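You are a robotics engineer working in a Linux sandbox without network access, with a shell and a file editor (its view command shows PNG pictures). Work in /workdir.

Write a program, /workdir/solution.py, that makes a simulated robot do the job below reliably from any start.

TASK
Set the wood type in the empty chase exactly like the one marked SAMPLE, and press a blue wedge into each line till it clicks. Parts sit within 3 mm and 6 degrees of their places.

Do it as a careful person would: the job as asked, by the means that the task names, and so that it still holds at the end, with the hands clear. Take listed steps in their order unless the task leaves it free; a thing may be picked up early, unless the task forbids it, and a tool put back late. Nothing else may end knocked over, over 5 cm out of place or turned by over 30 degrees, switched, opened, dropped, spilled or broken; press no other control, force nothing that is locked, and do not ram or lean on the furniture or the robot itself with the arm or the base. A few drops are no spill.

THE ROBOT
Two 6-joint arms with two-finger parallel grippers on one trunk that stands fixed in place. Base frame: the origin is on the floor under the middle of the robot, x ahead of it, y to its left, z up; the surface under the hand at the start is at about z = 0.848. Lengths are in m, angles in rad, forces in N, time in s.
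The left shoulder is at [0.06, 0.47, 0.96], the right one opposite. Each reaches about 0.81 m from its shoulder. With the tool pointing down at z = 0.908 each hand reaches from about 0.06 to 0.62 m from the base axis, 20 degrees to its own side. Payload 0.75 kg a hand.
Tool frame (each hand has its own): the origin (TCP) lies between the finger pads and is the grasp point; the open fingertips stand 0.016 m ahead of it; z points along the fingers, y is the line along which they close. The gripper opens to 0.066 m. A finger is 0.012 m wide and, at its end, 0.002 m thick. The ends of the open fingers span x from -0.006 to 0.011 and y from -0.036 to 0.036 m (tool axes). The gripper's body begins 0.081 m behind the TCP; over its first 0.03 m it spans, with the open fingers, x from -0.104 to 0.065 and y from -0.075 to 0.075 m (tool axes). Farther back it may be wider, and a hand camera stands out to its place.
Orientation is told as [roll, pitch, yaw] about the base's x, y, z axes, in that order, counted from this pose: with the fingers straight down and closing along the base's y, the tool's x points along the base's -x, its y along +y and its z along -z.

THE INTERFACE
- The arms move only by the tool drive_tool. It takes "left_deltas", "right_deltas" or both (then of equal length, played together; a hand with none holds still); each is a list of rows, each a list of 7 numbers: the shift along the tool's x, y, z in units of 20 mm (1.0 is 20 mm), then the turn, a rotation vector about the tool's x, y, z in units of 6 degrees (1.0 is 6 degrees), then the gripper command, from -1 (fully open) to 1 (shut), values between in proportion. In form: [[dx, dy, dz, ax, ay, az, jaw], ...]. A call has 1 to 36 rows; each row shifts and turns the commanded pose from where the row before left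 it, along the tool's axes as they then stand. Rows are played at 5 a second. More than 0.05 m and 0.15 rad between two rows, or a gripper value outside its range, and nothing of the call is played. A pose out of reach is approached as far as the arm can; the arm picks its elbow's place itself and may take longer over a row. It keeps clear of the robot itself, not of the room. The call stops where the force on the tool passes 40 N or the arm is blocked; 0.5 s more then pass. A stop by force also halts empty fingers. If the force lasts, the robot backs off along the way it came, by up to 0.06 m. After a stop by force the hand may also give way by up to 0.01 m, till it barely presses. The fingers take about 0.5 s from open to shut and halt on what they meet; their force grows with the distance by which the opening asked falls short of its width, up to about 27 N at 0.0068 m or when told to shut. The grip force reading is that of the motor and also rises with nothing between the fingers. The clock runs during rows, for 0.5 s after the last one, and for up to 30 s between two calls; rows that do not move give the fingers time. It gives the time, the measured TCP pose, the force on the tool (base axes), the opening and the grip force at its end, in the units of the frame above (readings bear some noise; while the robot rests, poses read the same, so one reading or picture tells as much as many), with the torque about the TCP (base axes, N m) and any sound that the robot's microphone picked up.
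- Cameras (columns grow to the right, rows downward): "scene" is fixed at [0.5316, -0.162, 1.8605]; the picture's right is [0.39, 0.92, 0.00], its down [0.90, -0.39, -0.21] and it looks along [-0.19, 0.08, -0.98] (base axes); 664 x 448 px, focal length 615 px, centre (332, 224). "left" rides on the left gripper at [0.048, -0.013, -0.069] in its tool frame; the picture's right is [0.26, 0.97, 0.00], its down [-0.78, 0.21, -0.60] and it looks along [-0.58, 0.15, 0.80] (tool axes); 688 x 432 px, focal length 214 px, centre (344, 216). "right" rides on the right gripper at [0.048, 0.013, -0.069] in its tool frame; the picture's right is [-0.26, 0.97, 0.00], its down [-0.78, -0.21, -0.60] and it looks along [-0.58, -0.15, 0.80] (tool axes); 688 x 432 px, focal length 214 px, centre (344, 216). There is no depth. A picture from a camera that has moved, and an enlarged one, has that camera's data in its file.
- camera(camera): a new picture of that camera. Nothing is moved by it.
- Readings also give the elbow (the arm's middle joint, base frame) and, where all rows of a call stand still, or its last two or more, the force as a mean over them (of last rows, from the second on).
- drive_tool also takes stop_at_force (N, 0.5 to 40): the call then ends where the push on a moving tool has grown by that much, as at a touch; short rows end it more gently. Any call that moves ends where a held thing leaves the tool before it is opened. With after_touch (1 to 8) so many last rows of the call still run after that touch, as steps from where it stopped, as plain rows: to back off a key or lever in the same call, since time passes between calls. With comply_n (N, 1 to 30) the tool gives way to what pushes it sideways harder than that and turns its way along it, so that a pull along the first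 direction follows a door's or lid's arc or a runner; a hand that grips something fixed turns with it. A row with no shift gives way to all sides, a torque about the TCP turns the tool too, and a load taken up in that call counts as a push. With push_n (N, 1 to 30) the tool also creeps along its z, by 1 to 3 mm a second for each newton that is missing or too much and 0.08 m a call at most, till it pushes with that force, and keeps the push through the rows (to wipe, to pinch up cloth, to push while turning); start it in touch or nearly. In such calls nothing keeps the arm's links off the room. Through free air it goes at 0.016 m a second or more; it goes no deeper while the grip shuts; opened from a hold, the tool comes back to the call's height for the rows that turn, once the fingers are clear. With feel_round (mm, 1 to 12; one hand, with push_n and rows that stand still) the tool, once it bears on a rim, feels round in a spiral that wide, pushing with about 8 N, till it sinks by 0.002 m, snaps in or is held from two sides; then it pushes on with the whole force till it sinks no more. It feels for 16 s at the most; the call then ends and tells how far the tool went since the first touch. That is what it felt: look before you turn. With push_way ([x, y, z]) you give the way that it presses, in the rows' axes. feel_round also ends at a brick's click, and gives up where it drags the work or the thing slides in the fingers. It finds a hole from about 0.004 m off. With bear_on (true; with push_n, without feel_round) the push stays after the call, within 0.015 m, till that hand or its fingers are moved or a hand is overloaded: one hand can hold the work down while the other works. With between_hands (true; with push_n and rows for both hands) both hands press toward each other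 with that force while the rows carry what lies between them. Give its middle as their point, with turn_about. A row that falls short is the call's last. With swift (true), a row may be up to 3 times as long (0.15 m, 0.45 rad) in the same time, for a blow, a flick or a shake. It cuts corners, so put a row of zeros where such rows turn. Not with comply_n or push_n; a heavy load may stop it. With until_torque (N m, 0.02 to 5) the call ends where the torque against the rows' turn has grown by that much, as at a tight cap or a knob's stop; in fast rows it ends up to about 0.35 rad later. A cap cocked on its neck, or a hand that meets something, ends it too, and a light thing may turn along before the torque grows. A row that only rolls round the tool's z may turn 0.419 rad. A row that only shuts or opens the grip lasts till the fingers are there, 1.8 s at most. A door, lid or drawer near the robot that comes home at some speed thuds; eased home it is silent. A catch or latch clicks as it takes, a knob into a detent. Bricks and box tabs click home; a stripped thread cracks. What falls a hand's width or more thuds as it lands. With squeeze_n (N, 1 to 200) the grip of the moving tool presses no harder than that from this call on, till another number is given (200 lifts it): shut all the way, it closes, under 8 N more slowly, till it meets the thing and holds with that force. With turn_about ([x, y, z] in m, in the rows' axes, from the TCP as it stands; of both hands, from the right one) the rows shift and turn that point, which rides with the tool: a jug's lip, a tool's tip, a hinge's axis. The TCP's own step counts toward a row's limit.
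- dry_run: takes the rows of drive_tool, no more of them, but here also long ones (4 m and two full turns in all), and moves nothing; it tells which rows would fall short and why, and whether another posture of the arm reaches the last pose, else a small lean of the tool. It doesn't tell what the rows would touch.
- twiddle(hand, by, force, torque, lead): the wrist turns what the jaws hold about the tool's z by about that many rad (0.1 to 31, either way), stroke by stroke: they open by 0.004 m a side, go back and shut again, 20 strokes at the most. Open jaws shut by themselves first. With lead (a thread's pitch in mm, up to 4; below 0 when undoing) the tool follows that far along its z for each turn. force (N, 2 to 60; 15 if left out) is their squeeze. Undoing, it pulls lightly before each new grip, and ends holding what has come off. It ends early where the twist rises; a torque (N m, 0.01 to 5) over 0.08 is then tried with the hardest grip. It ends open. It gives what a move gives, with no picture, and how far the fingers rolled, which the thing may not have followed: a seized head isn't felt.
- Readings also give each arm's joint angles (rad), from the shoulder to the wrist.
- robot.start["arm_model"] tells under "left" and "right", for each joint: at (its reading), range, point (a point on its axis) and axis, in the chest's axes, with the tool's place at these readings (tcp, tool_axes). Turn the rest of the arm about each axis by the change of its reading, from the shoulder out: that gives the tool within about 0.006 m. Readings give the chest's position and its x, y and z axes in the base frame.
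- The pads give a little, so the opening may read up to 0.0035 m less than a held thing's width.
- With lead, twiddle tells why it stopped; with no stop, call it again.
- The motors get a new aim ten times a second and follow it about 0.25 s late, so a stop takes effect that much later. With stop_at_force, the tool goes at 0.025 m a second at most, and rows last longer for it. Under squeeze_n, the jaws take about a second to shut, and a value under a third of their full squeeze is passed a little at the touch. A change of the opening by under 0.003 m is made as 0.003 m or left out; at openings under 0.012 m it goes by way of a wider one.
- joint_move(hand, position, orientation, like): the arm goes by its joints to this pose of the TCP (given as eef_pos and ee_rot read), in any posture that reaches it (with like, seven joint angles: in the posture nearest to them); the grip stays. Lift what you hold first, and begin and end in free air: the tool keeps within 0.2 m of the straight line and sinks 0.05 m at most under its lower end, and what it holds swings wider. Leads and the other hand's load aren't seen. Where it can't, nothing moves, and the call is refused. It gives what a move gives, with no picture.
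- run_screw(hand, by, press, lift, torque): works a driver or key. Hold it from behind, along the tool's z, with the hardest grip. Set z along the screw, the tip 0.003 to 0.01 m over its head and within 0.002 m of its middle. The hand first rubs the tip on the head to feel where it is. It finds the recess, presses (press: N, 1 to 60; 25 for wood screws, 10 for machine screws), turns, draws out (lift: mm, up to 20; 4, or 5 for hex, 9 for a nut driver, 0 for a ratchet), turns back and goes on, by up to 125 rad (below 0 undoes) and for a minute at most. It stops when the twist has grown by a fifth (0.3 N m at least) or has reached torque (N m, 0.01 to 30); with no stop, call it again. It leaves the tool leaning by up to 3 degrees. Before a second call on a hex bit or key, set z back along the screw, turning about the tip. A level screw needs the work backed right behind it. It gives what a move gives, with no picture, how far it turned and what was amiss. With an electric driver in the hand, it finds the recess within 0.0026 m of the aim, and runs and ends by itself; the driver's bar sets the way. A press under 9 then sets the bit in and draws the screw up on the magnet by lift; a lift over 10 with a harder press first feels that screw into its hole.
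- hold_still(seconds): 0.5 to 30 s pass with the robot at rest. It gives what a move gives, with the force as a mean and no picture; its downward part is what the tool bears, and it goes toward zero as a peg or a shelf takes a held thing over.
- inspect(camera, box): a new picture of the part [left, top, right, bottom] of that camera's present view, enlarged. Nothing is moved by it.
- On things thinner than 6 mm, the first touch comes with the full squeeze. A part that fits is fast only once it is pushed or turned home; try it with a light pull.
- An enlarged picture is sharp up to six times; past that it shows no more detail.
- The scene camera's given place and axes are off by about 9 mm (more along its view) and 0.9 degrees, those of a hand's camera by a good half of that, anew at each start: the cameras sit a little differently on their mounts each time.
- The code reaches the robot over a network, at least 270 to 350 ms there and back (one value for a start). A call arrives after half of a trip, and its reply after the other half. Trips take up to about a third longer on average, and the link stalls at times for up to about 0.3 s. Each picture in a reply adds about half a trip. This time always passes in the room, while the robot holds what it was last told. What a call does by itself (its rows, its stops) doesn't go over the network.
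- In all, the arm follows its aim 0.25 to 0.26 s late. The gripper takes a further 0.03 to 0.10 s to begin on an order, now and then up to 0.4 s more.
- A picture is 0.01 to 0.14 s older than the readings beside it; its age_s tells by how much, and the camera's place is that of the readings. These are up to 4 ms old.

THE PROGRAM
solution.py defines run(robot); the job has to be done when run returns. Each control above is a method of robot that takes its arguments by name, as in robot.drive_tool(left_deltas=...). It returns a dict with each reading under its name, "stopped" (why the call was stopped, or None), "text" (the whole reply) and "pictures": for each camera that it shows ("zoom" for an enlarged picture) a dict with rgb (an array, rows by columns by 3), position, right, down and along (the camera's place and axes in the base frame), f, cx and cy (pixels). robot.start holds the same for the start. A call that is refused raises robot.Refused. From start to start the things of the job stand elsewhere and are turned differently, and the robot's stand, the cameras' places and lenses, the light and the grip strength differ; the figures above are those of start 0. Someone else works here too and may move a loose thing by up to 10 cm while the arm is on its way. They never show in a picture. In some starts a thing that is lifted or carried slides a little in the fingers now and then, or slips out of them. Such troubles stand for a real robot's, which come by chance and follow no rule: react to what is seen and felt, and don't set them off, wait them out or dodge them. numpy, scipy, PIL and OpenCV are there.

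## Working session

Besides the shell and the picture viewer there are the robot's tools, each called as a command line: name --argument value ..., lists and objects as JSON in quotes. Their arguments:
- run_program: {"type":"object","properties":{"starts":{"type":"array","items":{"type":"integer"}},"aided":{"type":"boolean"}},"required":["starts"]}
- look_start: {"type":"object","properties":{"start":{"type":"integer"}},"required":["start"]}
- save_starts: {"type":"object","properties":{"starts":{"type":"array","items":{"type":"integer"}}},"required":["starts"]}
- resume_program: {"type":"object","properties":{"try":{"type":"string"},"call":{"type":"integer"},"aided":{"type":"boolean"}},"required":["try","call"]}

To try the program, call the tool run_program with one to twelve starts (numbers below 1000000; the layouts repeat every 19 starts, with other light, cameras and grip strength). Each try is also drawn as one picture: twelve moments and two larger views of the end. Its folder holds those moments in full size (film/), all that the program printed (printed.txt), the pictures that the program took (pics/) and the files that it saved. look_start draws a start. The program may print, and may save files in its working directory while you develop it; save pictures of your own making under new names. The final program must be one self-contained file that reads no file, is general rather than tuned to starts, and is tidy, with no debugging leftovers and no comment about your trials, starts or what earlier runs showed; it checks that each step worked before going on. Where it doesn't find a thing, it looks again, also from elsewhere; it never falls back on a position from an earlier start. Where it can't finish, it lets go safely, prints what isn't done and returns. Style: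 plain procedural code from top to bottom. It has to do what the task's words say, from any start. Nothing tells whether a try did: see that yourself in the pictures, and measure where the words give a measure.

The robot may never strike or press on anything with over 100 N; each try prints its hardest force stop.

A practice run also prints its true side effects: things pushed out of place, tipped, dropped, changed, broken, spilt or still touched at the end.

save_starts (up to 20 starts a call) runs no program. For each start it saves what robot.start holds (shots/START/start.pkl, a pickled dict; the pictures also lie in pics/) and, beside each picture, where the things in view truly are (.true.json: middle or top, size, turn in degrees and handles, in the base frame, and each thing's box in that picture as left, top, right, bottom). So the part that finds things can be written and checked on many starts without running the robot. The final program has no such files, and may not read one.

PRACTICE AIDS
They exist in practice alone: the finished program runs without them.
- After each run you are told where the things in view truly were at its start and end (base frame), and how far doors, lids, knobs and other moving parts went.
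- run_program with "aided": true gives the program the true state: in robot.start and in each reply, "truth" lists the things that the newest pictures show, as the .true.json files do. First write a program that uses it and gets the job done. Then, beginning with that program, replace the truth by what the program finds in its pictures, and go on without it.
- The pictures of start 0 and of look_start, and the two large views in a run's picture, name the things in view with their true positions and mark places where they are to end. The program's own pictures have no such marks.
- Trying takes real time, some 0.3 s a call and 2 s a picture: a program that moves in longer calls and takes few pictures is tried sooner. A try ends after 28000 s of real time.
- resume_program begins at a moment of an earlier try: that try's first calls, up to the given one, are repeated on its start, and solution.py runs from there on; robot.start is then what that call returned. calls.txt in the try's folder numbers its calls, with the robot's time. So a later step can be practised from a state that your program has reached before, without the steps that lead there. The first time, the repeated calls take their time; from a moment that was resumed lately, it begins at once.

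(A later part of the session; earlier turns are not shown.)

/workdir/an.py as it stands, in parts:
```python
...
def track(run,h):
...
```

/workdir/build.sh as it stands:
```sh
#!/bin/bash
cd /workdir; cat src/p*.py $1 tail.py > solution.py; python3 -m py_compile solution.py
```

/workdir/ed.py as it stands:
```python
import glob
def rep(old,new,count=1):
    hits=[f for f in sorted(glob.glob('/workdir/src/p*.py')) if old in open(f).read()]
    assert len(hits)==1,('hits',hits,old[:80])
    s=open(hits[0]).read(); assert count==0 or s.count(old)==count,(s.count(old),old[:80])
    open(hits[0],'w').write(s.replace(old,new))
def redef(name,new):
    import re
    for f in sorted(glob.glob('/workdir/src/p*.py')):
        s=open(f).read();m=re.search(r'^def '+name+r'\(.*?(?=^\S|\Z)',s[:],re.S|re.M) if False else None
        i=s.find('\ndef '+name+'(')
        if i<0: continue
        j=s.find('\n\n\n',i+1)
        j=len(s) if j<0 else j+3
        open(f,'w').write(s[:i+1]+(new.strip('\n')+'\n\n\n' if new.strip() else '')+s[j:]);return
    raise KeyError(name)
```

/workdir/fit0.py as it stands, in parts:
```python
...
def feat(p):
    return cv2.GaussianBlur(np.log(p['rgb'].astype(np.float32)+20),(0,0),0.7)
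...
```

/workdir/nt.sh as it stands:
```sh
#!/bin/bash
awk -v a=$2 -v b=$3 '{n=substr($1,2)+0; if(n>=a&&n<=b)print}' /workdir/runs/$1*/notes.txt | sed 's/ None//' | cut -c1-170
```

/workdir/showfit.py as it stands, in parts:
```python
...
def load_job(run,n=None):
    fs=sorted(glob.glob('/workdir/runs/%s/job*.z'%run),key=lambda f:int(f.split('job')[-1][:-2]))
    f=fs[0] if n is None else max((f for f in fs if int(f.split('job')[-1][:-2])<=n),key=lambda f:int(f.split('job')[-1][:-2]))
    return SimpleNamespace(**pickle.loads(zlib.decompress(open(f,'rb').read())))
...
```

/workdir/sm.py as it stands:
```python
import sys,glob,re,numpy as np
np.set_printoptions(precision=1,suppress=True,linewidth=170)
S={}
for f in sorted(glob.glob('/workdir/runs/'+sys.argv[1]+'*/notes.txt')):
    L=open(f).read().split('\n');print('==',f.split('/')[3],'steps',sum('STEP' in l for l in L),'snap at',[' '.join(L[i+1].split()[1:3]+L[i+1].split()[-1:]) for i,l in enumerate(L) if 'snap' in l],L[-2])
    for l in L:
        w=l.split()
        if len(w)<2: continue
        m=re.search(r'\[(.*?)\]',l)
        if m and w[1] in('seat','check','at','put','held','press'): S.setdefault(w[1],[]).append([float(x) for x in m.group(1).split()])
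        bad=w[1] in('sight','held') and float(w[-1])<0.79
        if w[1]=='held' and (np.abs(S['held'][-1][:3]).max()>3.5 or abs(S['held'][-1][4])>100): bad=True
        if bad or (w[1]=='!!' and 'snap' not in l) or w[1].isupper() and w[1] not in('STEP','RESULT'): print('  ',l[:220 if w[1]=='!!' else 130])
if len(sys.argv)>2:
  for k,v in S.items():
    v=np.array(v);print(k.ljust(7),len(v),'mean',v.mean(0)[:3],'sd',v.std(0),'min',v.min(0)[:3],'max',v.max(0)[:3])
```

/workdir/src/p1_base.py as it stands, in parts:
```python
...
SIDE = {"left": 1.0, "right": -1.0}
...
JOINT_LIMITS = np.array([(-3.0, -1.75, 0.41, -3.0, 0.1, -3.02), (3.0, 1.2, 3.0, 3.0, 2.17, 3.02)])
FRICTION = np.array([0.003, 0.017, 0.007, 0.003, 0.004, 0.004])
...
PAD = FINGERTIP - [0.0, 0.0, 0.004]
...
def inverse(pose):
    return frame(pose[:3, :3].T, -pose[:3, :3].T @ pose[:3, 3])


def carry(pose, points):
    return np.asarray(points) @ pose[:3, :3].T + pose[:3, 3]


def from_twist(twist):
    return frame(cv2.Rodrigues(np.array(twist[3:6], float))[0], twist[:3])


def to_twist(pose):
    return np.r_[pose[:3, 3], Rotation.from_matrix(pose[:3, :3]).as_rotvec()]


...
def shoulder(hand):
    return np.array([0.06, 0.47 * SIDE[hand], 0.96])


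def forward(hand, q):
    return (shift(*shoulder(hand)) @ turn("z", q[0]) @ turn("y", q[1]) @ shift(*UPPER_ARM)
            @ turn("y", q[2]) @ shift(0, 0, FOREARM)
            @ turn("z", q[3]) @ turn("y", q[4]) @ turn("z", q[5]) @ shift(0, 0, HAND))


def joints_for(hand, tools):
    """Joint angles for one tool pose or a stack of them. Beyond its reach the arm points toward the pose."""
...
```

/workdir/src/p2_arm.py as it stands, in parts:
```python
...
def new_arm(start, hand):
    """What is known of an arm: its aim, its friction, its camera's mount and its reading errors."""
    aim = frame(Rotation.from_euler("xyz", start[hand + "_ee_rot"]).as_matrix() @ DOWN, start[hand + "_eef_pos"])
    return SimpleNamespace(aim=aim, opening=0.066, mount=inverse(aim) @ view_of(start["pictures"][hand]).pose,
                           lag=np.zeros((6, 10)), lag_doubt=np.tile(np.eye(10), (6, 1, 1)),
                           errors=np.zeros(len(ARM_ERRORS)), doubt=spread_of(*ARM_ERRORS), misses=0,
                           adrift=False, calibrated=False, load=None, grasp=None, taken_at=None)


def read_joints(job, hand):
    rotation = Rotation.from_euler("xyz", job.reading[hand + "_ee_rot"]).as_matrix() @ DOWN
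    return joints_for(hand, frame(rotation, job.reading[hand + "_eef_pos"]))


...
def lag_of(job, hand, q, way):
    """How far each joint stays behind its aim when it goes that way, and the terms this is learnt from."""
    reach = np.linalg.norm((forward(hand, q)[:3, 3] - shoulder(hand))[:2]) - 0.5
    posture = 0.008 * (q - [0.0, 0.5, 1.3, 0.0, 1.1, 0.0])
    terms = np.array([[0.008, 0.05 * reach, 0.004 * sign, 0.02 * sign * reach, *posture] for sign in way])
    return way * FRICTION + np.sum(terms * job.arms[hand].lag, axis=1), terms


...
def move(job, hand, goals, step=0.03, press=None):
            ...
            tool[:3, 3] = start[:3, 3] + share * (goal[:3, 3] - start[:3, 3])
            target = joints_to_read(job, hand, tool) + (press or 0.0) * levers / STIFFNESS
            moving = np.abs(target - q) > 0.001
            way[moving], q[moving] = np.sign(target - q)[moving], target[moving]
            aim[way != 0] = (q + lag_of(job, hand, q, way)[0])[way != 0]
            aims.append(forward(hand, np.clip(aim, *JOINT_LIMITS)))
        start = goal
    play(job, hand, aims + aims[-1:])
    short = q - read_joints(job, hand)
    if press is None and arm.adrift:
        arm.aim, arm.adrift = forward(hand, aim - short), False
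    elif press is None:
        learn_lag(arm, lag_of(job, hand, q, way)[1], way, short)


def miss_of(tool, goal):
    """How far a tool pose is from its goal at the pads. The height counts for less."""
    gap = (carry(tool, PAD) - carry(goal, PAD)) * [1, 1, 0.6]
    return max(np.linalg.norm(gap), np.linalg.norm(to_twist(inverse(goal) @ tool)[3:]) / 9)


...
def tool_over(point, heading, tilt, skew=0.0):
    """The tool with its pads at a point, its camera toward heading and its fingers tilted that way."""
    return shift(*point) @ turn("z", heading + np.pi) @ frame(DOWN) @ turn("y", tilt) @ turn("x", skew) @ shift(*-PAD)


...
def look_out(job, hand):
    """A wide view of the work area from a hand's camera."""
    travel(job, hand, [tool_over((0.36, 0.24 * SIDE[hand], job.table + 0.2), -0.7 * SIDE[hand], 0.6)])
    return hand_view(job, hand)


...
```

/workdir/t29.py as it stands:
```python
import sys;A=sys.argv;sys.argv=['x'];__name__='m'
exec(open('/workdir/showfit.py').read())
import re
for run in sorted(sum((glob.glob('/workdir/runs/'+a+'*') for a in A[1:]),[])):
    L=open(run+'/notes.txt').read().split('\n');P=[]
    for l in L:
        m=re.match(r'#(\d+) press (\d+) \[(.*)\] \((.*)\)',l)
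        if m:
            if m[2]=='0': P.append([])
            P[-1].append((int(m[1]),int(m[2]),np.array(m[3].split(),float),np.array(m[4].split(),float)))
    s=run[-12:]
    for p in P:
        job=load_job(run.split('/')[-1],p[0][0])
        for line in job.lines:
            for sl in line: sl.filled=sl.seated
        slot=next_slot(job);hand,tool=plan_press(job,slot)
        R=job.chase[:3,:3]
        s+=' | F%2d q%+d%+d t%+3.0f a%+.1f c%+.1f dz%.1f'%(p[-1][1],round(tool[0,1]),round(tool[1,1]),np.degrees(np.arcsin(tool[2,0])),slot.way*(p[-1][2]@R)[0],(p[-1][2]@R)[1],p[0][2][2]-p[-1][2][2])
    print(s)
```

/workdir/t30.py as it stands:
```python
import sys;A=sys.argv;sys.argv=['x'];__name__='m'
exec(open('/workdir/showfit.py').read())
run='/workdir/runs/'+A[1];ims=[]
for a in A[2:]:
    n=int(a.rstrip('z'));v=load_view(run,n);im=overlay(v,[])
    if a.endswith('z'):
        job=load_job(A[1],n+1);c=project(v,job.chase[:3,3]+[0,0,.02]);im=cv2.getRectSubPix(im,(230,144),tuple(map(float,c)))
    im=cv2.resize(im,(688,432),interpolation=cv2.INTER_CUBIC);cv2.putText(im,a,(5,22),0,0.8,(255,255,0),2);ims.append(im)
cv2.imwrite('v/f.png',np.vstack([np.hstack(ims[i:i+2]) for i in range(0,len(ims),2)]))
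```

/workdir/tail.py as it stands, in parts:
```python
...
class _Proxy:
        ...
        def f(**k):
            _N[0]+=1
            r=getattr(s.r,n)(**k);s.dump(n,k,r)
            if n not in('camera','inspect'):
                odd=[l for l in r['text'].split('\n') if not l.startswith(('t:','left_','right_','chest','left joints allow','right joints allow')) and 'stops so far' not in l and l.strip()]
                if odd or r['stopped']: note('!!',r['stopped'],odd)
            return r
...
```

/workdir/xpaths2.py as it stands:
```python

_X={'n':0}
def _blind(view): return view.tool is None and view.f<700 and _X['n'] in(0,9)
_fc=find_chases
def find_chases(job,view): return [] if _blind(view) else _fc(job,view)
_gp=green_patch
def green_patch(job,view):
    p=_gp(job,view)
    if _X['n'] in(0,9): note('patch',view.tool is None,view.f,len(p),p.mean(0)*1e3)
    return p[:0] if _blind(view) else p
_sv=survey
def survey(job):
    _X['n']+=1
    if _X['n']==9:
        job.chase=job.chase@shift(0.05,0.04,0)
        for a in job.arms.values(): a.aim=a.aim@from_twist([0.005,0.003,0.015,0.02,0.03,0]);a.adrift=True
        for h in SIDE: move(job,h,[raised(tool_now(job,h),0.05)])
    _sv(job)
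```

```bash
cd /workdir && export OMP_NUM_THREADS=1; python3 sm.py 029 x | grep -v "chase is not"; python3 t29.py 029; ./nt.sh 029_start201 0 32; ./nt.sh 029_start203 0 45 | grep -v -E "glyph|identify"
```

```text
== 029_start201 steps 0 snap at [] #211 cpu 42.70
== 029_start202 steps 35 snap at ['press 12 27.50)', 'press 4 14.30)', 'press 10 23.50)'] #908 cpu 120.44
   #262 CHASE LOST 0.46
   #309 AGAIN
   #320 sight left 18.91 blur 2.06 [0.0 0.0 0.0 0.0 0.0 0.0] 0.27
   #320 SETBACK a thing is not where it was last seen
   #499 SETBACK the hand did not get to its place
   #878 held left 16.00 [-0.1 0.4 0.3 0.3 -101.8 -2.0] 0.99
   #907 DONE
== 029_start203 steps 25 snap at ['press 4 17.00)', 'press 8 17.70)', 'press 6 18.00)'] #688 cpu 93.36
   #264 CHASE LOST 0.51
   #687 DONE
== 029_start204 steps 29 snap at ['press 4 18.00)', 'press 10 22.50)', 'press 10 21.40)'] #805 cpu 104.79
   #257 CHASE LOST 0.52
   #642 SETBACK the hand did not get to its place
   #653 SETBACK the hand did not get to its place
   #804 DONE
== 029_start205 steps 32 snap at ['press 10 19.40)', 'press 4 18.20)', 'press 2 9.00)'] #848 cpu 116.34
   #263 CHASE LOST 0.54
   #713 SETBACK the hand did not get to its place
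   #725 SETBACK the hand did not get to its place
   #847 DONE
== 029_start206 steps 0 snap at [] #209 cpu 42.33
== 029_start207 steps 26 snap at ['press 2 12.30)', 'press 8 17.90)', 'press 10 22.70)'] #890 cpu 124.13
   #390 CHASE LOST 0.51
   #737 SETBACK the hand did not get to its place
   #749 SETBACK the hand did not get to its place
   #797 SETBACK the hand did not get to its place
   #889 DONE
== 029_start208 steps 27 snap at ['press 6 16.00)', 'press 4 10.70)', 'press 12 24.40)'] #812 cpu 100.59
   #281 CHASE LOST 0.47
   #648 SETBACK the hand did not get to its place
   #659 SETBACK the hand did not get to its place
   #670 SETBACK the hand did not get to its place
   #811 DONE
at      172 mean [ 0.2  0.1 -0.2] sd [0.8 0.7 0.9 2.6 2.8 4.1] min [-2.3 -1.7 -2.6] max [1.9 1.6 2.3]
held    344 mean [-0.4  0.   0.3] sd [ 0.7  0.3  0.9  1.1 19.7  3.3] min [-3.4 -0.8 -3.2] max [1.4 0.9 3. ]
put     176 mean [ 0.6  0.6 -0.1] sd [0.8 0.8 2.3 3.  4.2 2.9] min [-1.8 -1.4 -7.9] max [3.6 2.8 5. ]
seat    235 mean [3.  0.4 1.3] sd [4.3 0.5 1.5 3.4 4.3 4.1] min [-2.2 -1.2 -2.4] max [10.1  1.5  6.1]
check   1902 mean [ 0.1 -0.   0. ] sd [0.5 0.4 0.  0.  0.  0. ] min [-2.5 -0.8 -0. ] max [ 1.9  0.8 -0. ]
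press   81 mean [0.5 0.6 1.2] sd [0.6 0.8 0.7] min [-1.4 -1.  -0.8] max [1.6 2.2 2.7]
029_start201
029_start202 | F12 q+1+0 t+25 a+1.8 c+0.7 dz2.1 | F 4 q+1+0 t+15 a-0.4 c+0.2 dz0.9 | F10 q+1+0 t+15 a-0.3 c+1.3 dz1.7
029_start203 | F 4 q+1+0 t+15 a+1.1 c+0.5 dz1.0 | F 8 q+1+0 t+15 a-0.3 c+0.7 dz1.4 | F 6 q+1+0 t+15 a-0.7 c+1.4 dz1.5
029_start204 | F 4 q+1+0 t+10 a+0.7 c-0.1 dz1.6 | F10 q+1+0 t+15 a+1.0 c+0.3 dz1.7 | F10 q+1+0 t+15 a+0.1 c+0.6 dz1.5
029_start205 | F10 q-1+0 t+10 a-0.4 c+0.3 dz1.7 | F 4 q+1+0 t+15 a+0.6 c+1.1 dz1.4 | F 2 q+1+0 t+15 a+0.7 c+0.1 dz1.1
029_start206
029_start207 | F 2 q-1+0 t+10 a+0.6 c+0.7 dz1.6 | F 8 q+1+0 t+15 a+0.1 c-1.4 dz1.6 | F10 q+1+0 t+15 a+0.6 c+0.5 dz1.6
029_start208 | F 6 q+1+0 t+25 a+1.6 c+0.8 dz1.6 | F 4 q+1+0 t+15 a-0.3 c+0.1 dz1.0 | F12 q+1+0 t+15 a+1.4 c+0.1 dz2.0
#6 mount left [1.6 -0.6 -1.8 -2.7 -1.6 6.3] 1.00
#13 mount right [-4.1 3.7 -8.3 1.0 -3.6 1.6] 0.98
#20 seek right [469.1 -233.2 851.7] 0.98 False
#22 seek right [469.1 -233.2 851.7] 0.98 False
#24 seek right [115.9 180.4 892.0] 0.56 False
#29 seek left [382.9 383.9 849.5] 0.22 False
#31 seek left [453.9 507.0 841.7] 0.22 False
#31 SETBACK a chase is not in sight
#6 mount left [1.8 4.3 -3.9 1.3 3.3 -5.2] 1.00
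#13 mount right [3.7 0.3 0.9 -0.6 0.6 2.8] 1.00
#20 seek right [382.5 -205.2 843.8] 0.94 False
#22 seek right [121.6 -246.7 883.2] 0.61 False
#24 seek right [377.3 -442.3 844.9] 0.94 True
#30 seek right [382.5 -205.2 843.7] 0.95 False
#34 patch True 613.30 3187 [383.2 71.1 847.7]
#35 patch True 613.30 3188 [383.3 70.8 847.7]
#38 patch False 213.70 2382 [365.2 59.2 847.7]
#39 patch True 801.00 3244 [383.3 70.9 847.7]
```

```bash
cd /workdir && export OMP_NUM_THREADS=1; cat > t35.py <<'E'
import sys;A=sys.argv;sys.argv=['x'];__name__='m'
exec(open('/workdir/an.py').read())
np.set_printoptions(precision=0,suppress=True,linewidth=190)
for run in sorted(glob.glob('/workdir/runs/'+A[1]+'*')):
  run=run.split('/')[-1];L=open('/workdir/runs/%s/notes.txt'%run).read().split('\n');c=0
  for i,l in enumerate(L):
    if 'did not get' in l and c<int(A[2]):
        n=int(l.split()[0][1:]);j=i;c+=1
        while 'STEP' not in L[j] and 'survey' not in L[j]: j-=1
        h=L[i-1].split()[2];print(run,L[j]);print(L[i-1]);T={s.n:s for s in track(run,h)}
        for k in range(int(L[i-1].split()[0][1:])-1,n+1):
            if k in T:
                s=T[k];print(k,carry(forward(h,s.q),PAD)*1e3,s.q*1e3,(s.qa-s.q)*1e3,s.r[h+'_contact_force'],s.r[h+'_width'])
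E
python3 t35.py 029 1
```

```text
029_start202 #493 STEP right 28.99 [349.4 95.0] [422.0 -48.1] cost 0.06 tilt [20.0 20.0] True [-0.0 -0.0 1.0] [0.0 -0.0 1.0]
#496 sight right 28.99 blur 2.84 [-0.5 -0.6 -0.2 -6.9 3.2 11.8] 0.96
495 [368.  68. 913.] [ 1094.   766.   889.  -128.  1170. -2744.] [-0.  9.  8. -2. -3. -2.] [1.3, 2.5, 4.6] 0.0449
497 [360.  73. 898.] [ 1109.   772.   930.  -133.  1121. -2740.] [  7.   6.  17.  -3. -12.   6.] [2.1, 2.8, 5.0] 0.0449
498 [359.  72. 895.] [ 1111.   770.   945.  -134.  1109. -2730.] [  7. -33.   9.  -2.  -5.   6.] [11.5, 21.8, 0.1] 0.0449
499 [359.  74. 901.] [ 1112.   767.   931.  -136.  1117. -2721.] [  7. -30.   4.  -0.  -4.   4.] [0.2, 0.1, -4.8] 0.0449
029_start204 #635 survey 2 missing 0
#638 sight right 179.10 blur 3.67 [1.4 -1.8 -0.6 -12.1 -3.9 5.4] 0.98
637 [ 488. -132.  912.] [  728.   554.  1250.  -155.  1145. -2283.] [  1.  15. -24.  -3.  12.  -1.] [-12.5, -10.8, -2.2] 0.0398
639 [ 489. -132.  912.] [  728.   554.  1249.  -155.  1145. -2283.] [  1.  15. -23.  -3.  12.  -0.] [-8.5, -7.1, 0.2] 0.0
640 [ 486. -129.  894.] [  736.   570.  1282.  -161.  1097. -2267.] [ 9. 13. -7. -7.  1. 10.] [0.7, 0.1, 4.5] 0.0
641 [ 486. -130.  895.] [  738.   568.  1287.  -169.  1092. -2257.] [  8. -27. -10.  -2.   6.   9.] [15.2, 12.8, -0.5] 0.0
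642 [ 485. -128.  896.] [  741.   567.  1286.  -170.  1094. -2243.] [  5. -25. -23.   3.  10.   3.] [1.1, -1.0, -6.6] 0.0
029_start205 #706 survey 2 missing 0
#709 sight right 179.10 blur 3.41 [1.4 2.5 -0.1 16.5 -12.5 1.4] 0.99
708 [437. -92. 911.] [  865.   526.  1304.  -202.  1142. -2372.] [ -7.  17. -17.  -7.   4.  -9.] [-10.6, -12.5, -2.0] 0.0399
710 [438. -93. 911.] [  865.   527.  1302.  -211.  1143. -2370.] [ -7.  16. -16.   2.   3. -10.] [-7.0, -11.1, -0.9] 0.0
711 [437. -85. 890.] [  885.   550.  1341.  -247.  1064. -2331.] [-2. 18. -5. -9. -5.  2.] [2.5, 0.8, 5.7] 0.0
712 [438. -85. 890.] [  887.   553.  1339.  -257.  1062. -2317.] [ -5.  15. -16.  -2.  -3.  -2.] [-9.0, -9.7, -0.1] 0.0
713 [437. -84. 890.] [  887.   553.  1339.  -248.  1061. -2315.] [ -4. -23. -16.  -6.   7.   3.] [3.5, 3.8, -5.9] 0.0
029_start207 #730 survey 2 missing 0
#733 sight right 179.10 blur 3.39 [1.5 -2.8 -0.1 -23.3 -6.2 -0.7] 0.99
732 [ 471. -135.  904.] [  745.   497.  1374.  -160.  1068. -2426.] [ -5.  10. -15.  -2.  13.  -5.] [-12.7, -11.6, -1.9] 0.0398
734 [ 471. -135.  904.] [  745.   501.  1366.  -161.  1075. -2426.] [-6.  6. -7. -1.  6. -5.] [-7.2, -5.8, 1.1] 0.0
735 [ 466. -131.  883.] [  757.   525.  1401.  -164.  1023. -2402.] [-0.  9.  1. -0.  6. -3.] [3.7, 3.0, 5.2] 0.0
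736 [ 466. -131.  884.] [  756.   523.  1401.  -161.  1023. -2400.] [  1. -32. -15.  -3.   6.   4.] [-1.3, -1.1, -5.2] 0.0
737 [ 467. -130.  885.] [  757.   522.  1399.  -162.  1018. -2388.] [  1. -30. -14.  -1.  10.   0.] [5.6, 4.5, -5.0] 0.0
029_start208 #641 survey 2 missing 0
#644 sight right 179.10 blur 3.72 [-0.3 1.4 -0.4 -1.5 -7.8 -0.4] 0.95
643 [ 531. -167.  905.] [  642.   620.  1163.  -192.  1176. -2410.] [ -6.  12.  -4.  -6. -10.  -5.] [-15.5, -10.6, -1.0] 0.0399
645 [ 532. -167.  904.] [  642.   622.  1162.  -192.  1176. -2412.] [ -6.  10.  -2.  -6. -10.  -3.] [-15.0, -11.1, -3.1] 0.0
646 [ 532. -158.  882.] [  656.   653.  1184.  -202.  1112. -2387.] [  2.  13.   5.  -8. -10.   8.] [3.5, 2.2, 5.0] 0.0
647 [ 531. -158.  883.] [  659.   654.  1179.  -202.  1119. -2376.] [ 2. 13. -8. -8. -7.  7.] [-14.2, -12.3, -2.1] 0.0
648 [ 532. -157.  884.] [  658.   656.  1173.  -201.  1123. -2373.] [  2.  11.  -2.  -9. -10.  11.] [-14.4, -12.1, -2.2] 0.0
```

```bash
cd /workdir && export OMP_NUM_THREADS=1; cat > t36.py <<'E'
import sys;A=sys.argv;sys.argv=['x'];__name__='m'
exec(open('/workdir/an.py').read())
np.set_printoptions(precision=1,suppress=True,linewidth=190)
D=[]
for run in sorted(sum((glob.glob('/workdir/runs/'+a+'*') for a in A[1:]),[])):
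  run=run.split('/')[-1];L=open('/workdir/runs/%s/notes.txt'%run).read().split('\n')
  bad=set()
  for l in L:
    w=l.split()
    if len(w)>1 and w[1] in('put','press','seat'): bad|=set(range(int(w[0][1:])-(3 if w[1]=='seat' else 0),int(w[0][1:])+2))
  for h in SIDE:
    T=track(run,h);way=np.zeros(6);S=[];prev=T[0]
    for s in T[1:]:
        aim=prev.aim;qq=joints_for(h,aim)
        for row in s.k[h+'_deltas']:
            aim=aim@from_twist(np.array(row[:6])*np.repeat([0.02,np.radians(6)],3));q=joints_for(h,aim);m=np.abs(q-qq)>0.001;way[m]=np.sign(q-qq)[m];qq[m]=q[m]
        if s.r['stopped']: break
        if s.n not in bad and len(s.k[h+'_deltas'])>2: S.append((s.q,way.copy(),s.qa-s.q))
        prev=s
    D.append((h,S))
def ev(feat):
    E=[]
    for h,S in D:
        n=4+len(feat(np.zeros(6)));lag=np.zeros((6,n));P=np.tile(np.eye(n),(6,1,1))
        for i,(q,way,y) in enumerate(S):
            reach=np.linalg.norm((forward(h,q)[:3,3]-shoulder(h))[:2])-0.5
            t=np.array([[0.008,0.05*reach,0.004*s,0.02*s*reach,*feat(q)] for s in way]);e=y-way*FRICTION-(t*lag).sum(1)
            if i>3: E.append(np.r_[e,miss_of(forward(h,q),forward(h,q+e))])
            for j in np.flatnonzero(way):
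                sp=P[j]@t[j];g=sp/(t[j]@sp+0.004**2);lag[j]+=g*np.clip(e[j],-.02,.02);P[j]-=np.outer(g,sp);P[j,0,0]+=0.02
    E=np.abs(E)*1e3;print(np.sqrt((E**2).mean(0)),np.percentile(E,99.5,axis=0),E.max(0),(E[:,6]>5).sum(),len(E))
m=np.array([0,.5,1.3,0,1.1,0])
ev(lambda q:0.008*(q-m));ev(lambda q:0.008*(q-m)[:5]);ev(lambda q:np.r_[0.008*(q-m)[:5],0.003*np.sin(q[5]),0.003*np.cos(q[5])]);ev(lambda q:0.008*np.sin(q-m));ev(lambda q:0.015*(q-m)[:5])
E
python3 t36.py 029 025_start10
```

```text
[3.2 5.4 7.6 3.7 5.5 4.9 2.2] [12.7 20.8 27.  13.4 18.  16.6  7.7] [24.3 48.8 46.6 29.7 31.7 27.2 20.2] 54 3888
[3.2 5.2 7.6 3.5 5.5 4.8 2.2] [12.4 19.  26.8 10.7 17.6 15.4  5.7] [24.5 49.5 47.4 15.8 31.6 21.9 20.5] 43 3888
[3.2 5.2 7.6 3.5 5.5 4.8 2.2] [12.3 19.5 26.9 10.5 17.9 15.4  5.7] [24.4 49.2 47.5 15.6 31.5 21.9 20.4] 44 3888
[3.2 5.3 7.6 3.7 5.5 4.9 2.2] [12.3 20.  27.4 13.7 18.1 15.3  6.3] [24.2 49.1 47.8 20.8 31.1 22.  20.2] 54 3888
[3.2 5.3 7.6 3.5 5.5 4.9 2.2] [12.5 19.4 27.4 11.3 17.9 15.5  6.1] [24.8 49.4 46.9 28.2 30.8 21.8 21.1] 54 3888
```

```bash
cd /workdir && export OMP_NUM_THREADS=1; python3 - <<'E'
import sys;sys.argv=['x'];__name__='m'
exec(open('/workdir/an.py').read())
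np.set_printoptions(precision=0,suppress=True,linewidth=190)
for run,n in(('029_start202',497),('029_start204',640),('029_start205',711),('029_start207',735),('029_start208',646)):
    h='right';T={s.n:s for s in track(run,h)}
    k=max(k for k in (int(f.split('job')[-1][:-2]) for f in glob.glob('runs/%s/job*.z'%run)) if k<=n);job=load_job(run,k)
    s=T[max(j for j in T if j<=k)];E=s.aim@inverse(job.arms[h].aim);t=T[n]
    print(run,(s.aim[:3,3]-job.arms[h].aim[:3,3])*1e3,to_twist(E)[3:]*1e3,'offset in joints',(joints_for(h,inverse(E)@t.aim)-t.qa)*1e3,'model',lag_of(job,h,t.q,np.zeros(6))[0]*1e3,'q6 coef',job.arms[h].lag[:,9]*8)
E
python3 t30.py 029_start201 16 26; grep seek runs/029_start207/notes.txt | grep True | head -4
```

```text
029_start202 [1. 2. 1.] [-1. -9. -6.] offset in joints [ 3. -7. 19.  9. -9. -4.] model [ -17.  -16.   14.   21.  -10. -100.] q6 coef [ 3. -0.  2. -1.  0. 16.]
029_start204 [ 1. -0.  2.] [ 7. -1. -0.] offset in joints [ 2.  4.  4. -6. -2.  4.] model [  -8.    9.    2.    7.   -6. -104.] q6 coef [ 3. -3. -1. -3.  1. 23.]
029_start205 [ 2. -0. -0.] [-2. -1. -6.] offset in joints [ 6. -1.  2.  2. -1. -0.] model [ -16.   -2.    3.   17.    3. -120.] q6 coef [ 3. -1. -3. -3. -0. 24.]
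029_start207 [ 1. -1. -0.] [-3. -2.  6.] offset in joints [-2. -4.  6.  3. -3.  4.] model [ -22.   -4.    5.   16.    5. -131.] q6 coef [ 4. -2. -1. -3. -0. 29.]
029_start208 [ 1. -0.  1.] [  1.  -4. -14.] offset in joints [11.  9. -8.  3.  3. -5.] model [ -10.    2.   10.   -0.  -10. -135.] q6 coef [ 4. -1. -2.  1.  0. 26.]
#138 seek right [426.5 -436.2 852.3] 0.98 TrueTraceback (most recent call last):
  File "/workdir/t30.py", line 5, in <module>
    n=int(a.rstrip('z'));v=load_view(run,n);im=overlay(v,[])
                           ~~~~~~~~~^^^^^^^
  File "<string>", line 21, in load_view
KeyError: 16
```

View /workdir/v/f.png

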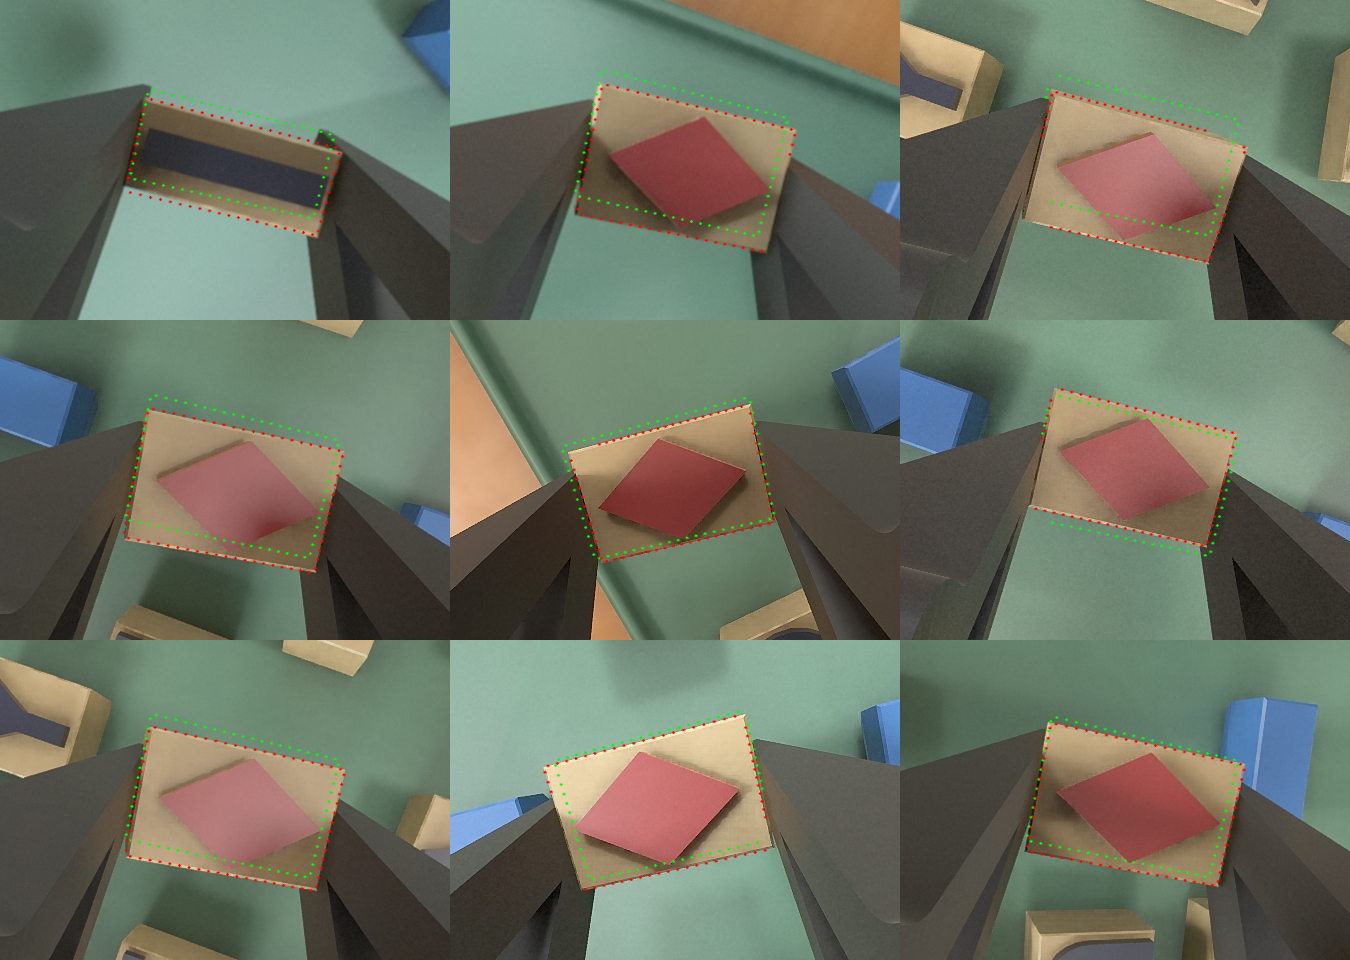

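```bash
cd /workdir && export OMP_NUM_THREADS=1; python3 - <<'E'
import sys;sys.argv=['x'];__name__='m'
exec(open('/workdir/an.py').read())
for h in SIDE:
    print(h,joints_for(h,tool_over((0.36, 0.24 * SIDE[h], 1.05), -0.7 * SIDE[h], 0.6)))
    for y in(0.12,0.2,0.3,0.38):
      for hd in(0,0.3):
        print('  ',y,hd,joints_for(h,tool_over((0.36, y * SIDE[h], 1.06), hd*SIDE[h], 0.6)))
E
python3 t30.py 029_start201 17 26 2>&1 | tail -1; sed -n 14,32p runs/029_start201/calls.txt | tr '\n' ';'
```

```text
left [-0.63 -0.33  2.04 -0.05  0.83 -3.05]
   0.12 0 [-1.1   0.11  1.53  0.56  1.25  1.93]
   0.12 0.3 [-1.13  0.23  1.36  0.6   1.47  1.67]
   0.2 0 [-0.99 -0.11  1.8   0.54  1.16  2.01]
   0.2 0.3 [-1.03 -0.    1.67  0.6   1.35  1.71]
   0.3 0 [-0.76 -0.37  2.04  0.46  1.06  2.23]
   0.3 0.3 [-0.85 -0.27  1.96  0.58  1.24  1.86]
   0.38 0 [-0.47 -0.53  2.16  0.31  0.98  2.57]
   0.38 0.3 [-0.6  -0.45  2.11  0.51  1.14  2.1 ]
right [ 0.63 -0.33  2.04  0.05  0.83  3.05]
   0.12 0 [ 1.1   0.11  1.53 -0.56  1.25 -1.93]
   0.12 0.3 [ 1.13  0.23  1.36 -0.6   1.47 -1.67]
   0.2 0 [ 0.99 -0.11  1.8  -0.54  1.16 -2.01]
   0.2 0.3 [ 1.03 -0.    1.67 -0.6   1.35 -1.71]
   0.3 0 [ 0.76 -0.37  2.04 -0.46  1.06 -2.23]
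   0.3 0.3 [ 0.85 -0.27  1.96 -0.58  1.24 -1.86]
   0.38 0 [ 0.47 -0.53  2.16 -0.31  0.98 -2.57]
   0.38 0.3 [ 0.6  -0.45  2.11 -0.51  1.14 -2.1 ]
14 26.5 s drive_tool;15 26.9 s camera;16 31.8 s drive_tool;17 32.2 s camera;18 36.2 s drive_tool;19 37.0 s inspect;20 38.0 s inspect;21 38.7 s inspect;22 39.8 s inspect;23 40.4 s inspect;24 41.4 s inspect;25 46.6 s drive_tool;26 47.1 s camera;27 51.1 s drive_tool;28 51.9 s inspect;29 52.9 s inspect;30 53.6 s inspect;31 54.5 s inspect;32 55.2 s camera;
```

View /workdir/v/f.png

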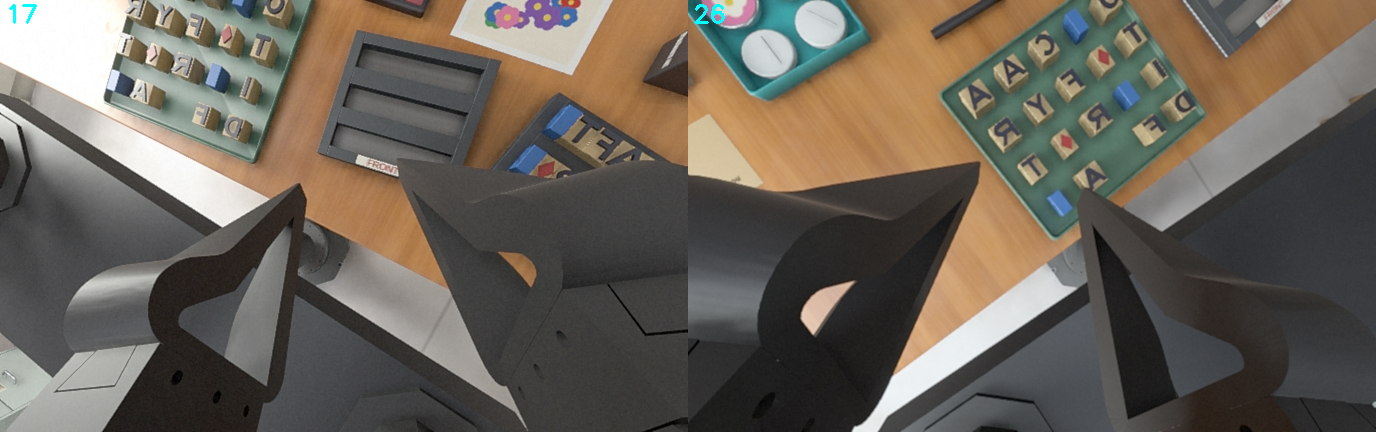

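```bash
cd /workdir && export OMP_NUM_THREADS=1; python3 - <<'E'
exec(open('/workdir/ed.py').read())
rep('tool_over((0.36, 0.24 * SIDE[hand], job.table + 0.2), -0.7 * SIDE[hand], 0.6)','tool_over((0.33, 0.22 * SIDE[hand] - 0.1, job.table + 0.25), -0.15 * SIDE[hand], 0.6)')
rep('posture = 0.008 * (q - [0.0, 0.5, 1.3, 0.0, 1.1, 0.0])','posture = 0.008 * (q[:5] - [0.0, 0.5, 1.3, 0.0, 1.1])')
rep('lag=np.zeros((6, 10)), lag_doubt=np.tile(np.eye(10), (6, 1, 1))','lag=np.zeros((6, 9)), lag_doubt=np.tile(np.eye(9), (6, 1, 1))')
rep('''    short = q - read_joints(job, hand)
''','''    short = q - read_joints(job, hand) + np.clip(aim, *JOINT_LIMITS) - aim
''')
rep('arm.aim, arm.adrift = forward(hand, aim - short), False','arm.aim, arm.adrift = forward(hand, joints_for(hand, arm.aim) - short), False')
import sys;sys.argv=['x'];__name__='m'
exec(open('/workdir/an.py').read())
for hand in SIDE: print(joints_for(hand,tool_over((0.33, 0.22 * SIDE[hand] - 0.1, 1.1), -0.15 * SIDE[hand], 0.6)))
E
./nt.sh 029_start202 300 335 | grep -v check; python3 showfit.py 029_start202 320 317; ./build.sh xpaths2.py
```

```text
[-1.15  0.01  1.52  0.52  1.29  2.08]
[ 0.72 -0.53  2.03 -0.34  1.15 -2.5 ]
#300 shut 29.00 30.00 24.40
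#302 held right 23.77 [-1.2 -0.4 0.4 -0.6 22.2 0.6] 0.96
#304 sight right 179.10 blur 2.13 [-0.1 -0.1 -0.6 1.4 9.8 -2.4] 0.98
#305 held right 23.77 [0.4 -0.0 -1.0 -0.8 10.4 2.7] 0.91
#309 seat [9.1 0.4 6.1 2.7 8.7 -1.4] (-6.30 -5.20 -0.20)
#309 AGAIN
#311 seat [8.1 0.2 4.1 6.6 11.6 -4.4] (-14.50 -11.50 -0.80)
#312 seat [-1.2 0.1 1.1 -2.0 14.9 -2.9] (10.10 7.90 9.30)
#317 chase [418.3 -72.8 868.7] -99.03 0.98
#318 survey 14 missing 0
#318 STEP left 18.91 [417.0 257.4] [349.2 97.4] cost 1.07 tilt [15.0 15.0] False [0.0 -0.0 1.0] [0.0 0.0 1.0]
#320 sight left 18.91 blur 2.06 [0.0 0.0 0.0 0.0 0.0 0.0] 0.27
#320 astray left 18.91 blur 2.06 [0.0 0.0 0.0 0.0 0.0 0.0] 0.27
#320 SETBACK a thing is not where it was last seen
#323 chase [418.3 -72.7 868.7] -99.03 0.98
#324 doubt 18.91 0.35 0.40
#325 identify 18.91 [401.2 188.6 872.7] -88.27 [0.0 -0.0 1.0] [91.5 91.5] True True
#325 survey 14 missing 0
#325 STEP left 18.91 [467.3 145.2] [350.3 96.9] cost 1.07 tilt [15.0 15.0] False [0.0 0.0 1.0] [0.0 0.0 1.0]
#327 sight left 18.91 blur 2.24 [-1.6 -0.4 -0.2 0.2 0.9 0.5] 0.97
#329 at grasp [-1.6 0.0 1.4 3.0 -1.1 1.2]
#330 shut 29.00 30.00 23.70
#332 held left 18.91 [-0.2 0.3 1.2 0.6 10.3 0.0] 0.92
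#334 held left 18.91 [0.3 0.3 0.2 0.9 -22.3 -0.8] 0.94
```

View /workdir/v/f.png

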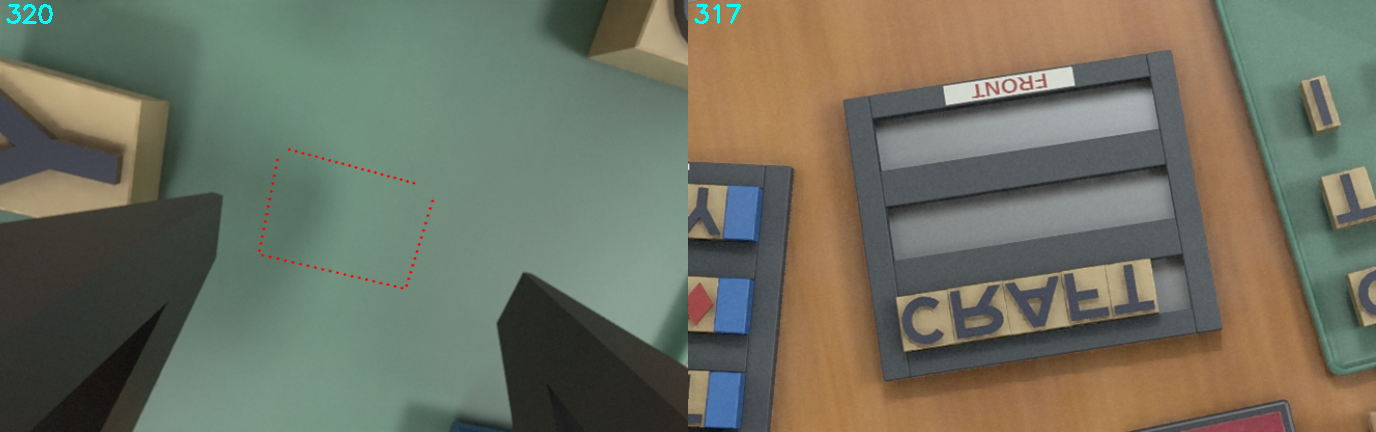

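```bash
cd /workdir && ls && cat xpaths2.py && cat build.sh && cat final.py && wc -l src/*.py solution.py
```

```text
__pycache__
a1.pkl
a1.py
a10.py
a11.py
a12.py
a13.py
a14.py
a15.py
a2.py
a3.py
a4.py
a5.py
a6.py
a7.py
a8.py
a9.py
an.py
build.sh
dev.py
e1.py
e2.py
e3.py
e4.py
e5.py
e6.py
ed.py
final.py
fit0.py
grid.py
jobs
kin.py
lib.py
mkx.py
mont.py
mounts.pkl
nt.sh
o1.txt
pd.py
pics
plot.py
rel.py
replay.py
res.sh
runs
seatlog.py
shots
showfit.py
sm.py
solution.py
src
src_v1
src_v2
src_v3
src_v4
src_v5
src_v6
src_v7
start0
t1.py
t10.py
t11.py
t12.py
t13.pkl
t13.py
t14.py
t15.py
t16.py
t17.py
t18.py
t19.py
t2.py
t20.py
t21.py
t22.py
t22_0.pkl
t22_1.pkl
t23.py
t24.pkl
t24.py
t25.py
t26.py
t27.py
t28.py
t29.py
t3.py
t30.py
t31.py
t32.py
t33.py
t34.py
t35.py
t36.py
t4.py
t5.py
t6.py
t7.py
t8.py
t9.py
tail.py
v
wp.py
wrecs.pkl
x.py
x1.py
x_dims.py
xpaths.py
xpaths2.py
xslip.py

_X={'n':0}
def _blind(view): return view.tool is None and view.f<700 and _X['n'] in(0,9)
_fc=find_chases
def find_chases(job,view): return [] if _blind(view) else _fc(job,view)
_gp=green_patch
def green_patch(job,view):
    p=_gp(job,view)
    if _X['n'] in(0,9): note('patch',view.tool is None,view.f,len(p),p.mean(0)*1e3)
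    return p[:0] if _blind(view) else p
_sv=survey
def survey(job):
    _X['n']+=1
    if _X['n']==9:
        job.chase=job.chase@shift(0.05,0.04,0)
        for a in job.arms.values(): a.aim=a.aim@from_twist([0.005,0.003,0.015,0.02,0.03,0]);a.adrift=True
        for h in SIDE: move(job,h,[raised(tool_now(job,h),0.05)])
    _sv(job)
#!/bin/bash
cd /workdir; cat src/p*.py $1 tail.py > solution.py; python3 -m py_compile solution.py
import glob,re,sys
s=''.join(open(f).read() for f in sorted(glob.glob('/workdir/src/p*.py')))
for old in ("    if own < max(0.9, rival - 0.005):\n","    first = score\n","            fit = likeness(view, model, seen, screens, 2 * SLACK)\n","    job = restore(job)\n","            checkpoint(job)\n"):
    assert s.count(old)==1,old
    s=s.replace(old,'')
s=re.sub(r'^ *note\(.*\n','',s,flags=re.M)
s=re.sub(r'\n{4,}','\n\n\n',s).rstrip('\n')+'\n'
open(sys.argv[1],'w').write(s)
for n,l in enumerate(s.split('\n'),1):
    if len(l)>120: print(n,len(l),l)
   543 src/p1_base.py
   227 src/p2_arm.py
   443 src/p3_scene.py
   184 src/p4_work.py
   335 src/p5_hand.py
  1797 solution.py
  3529 total
```

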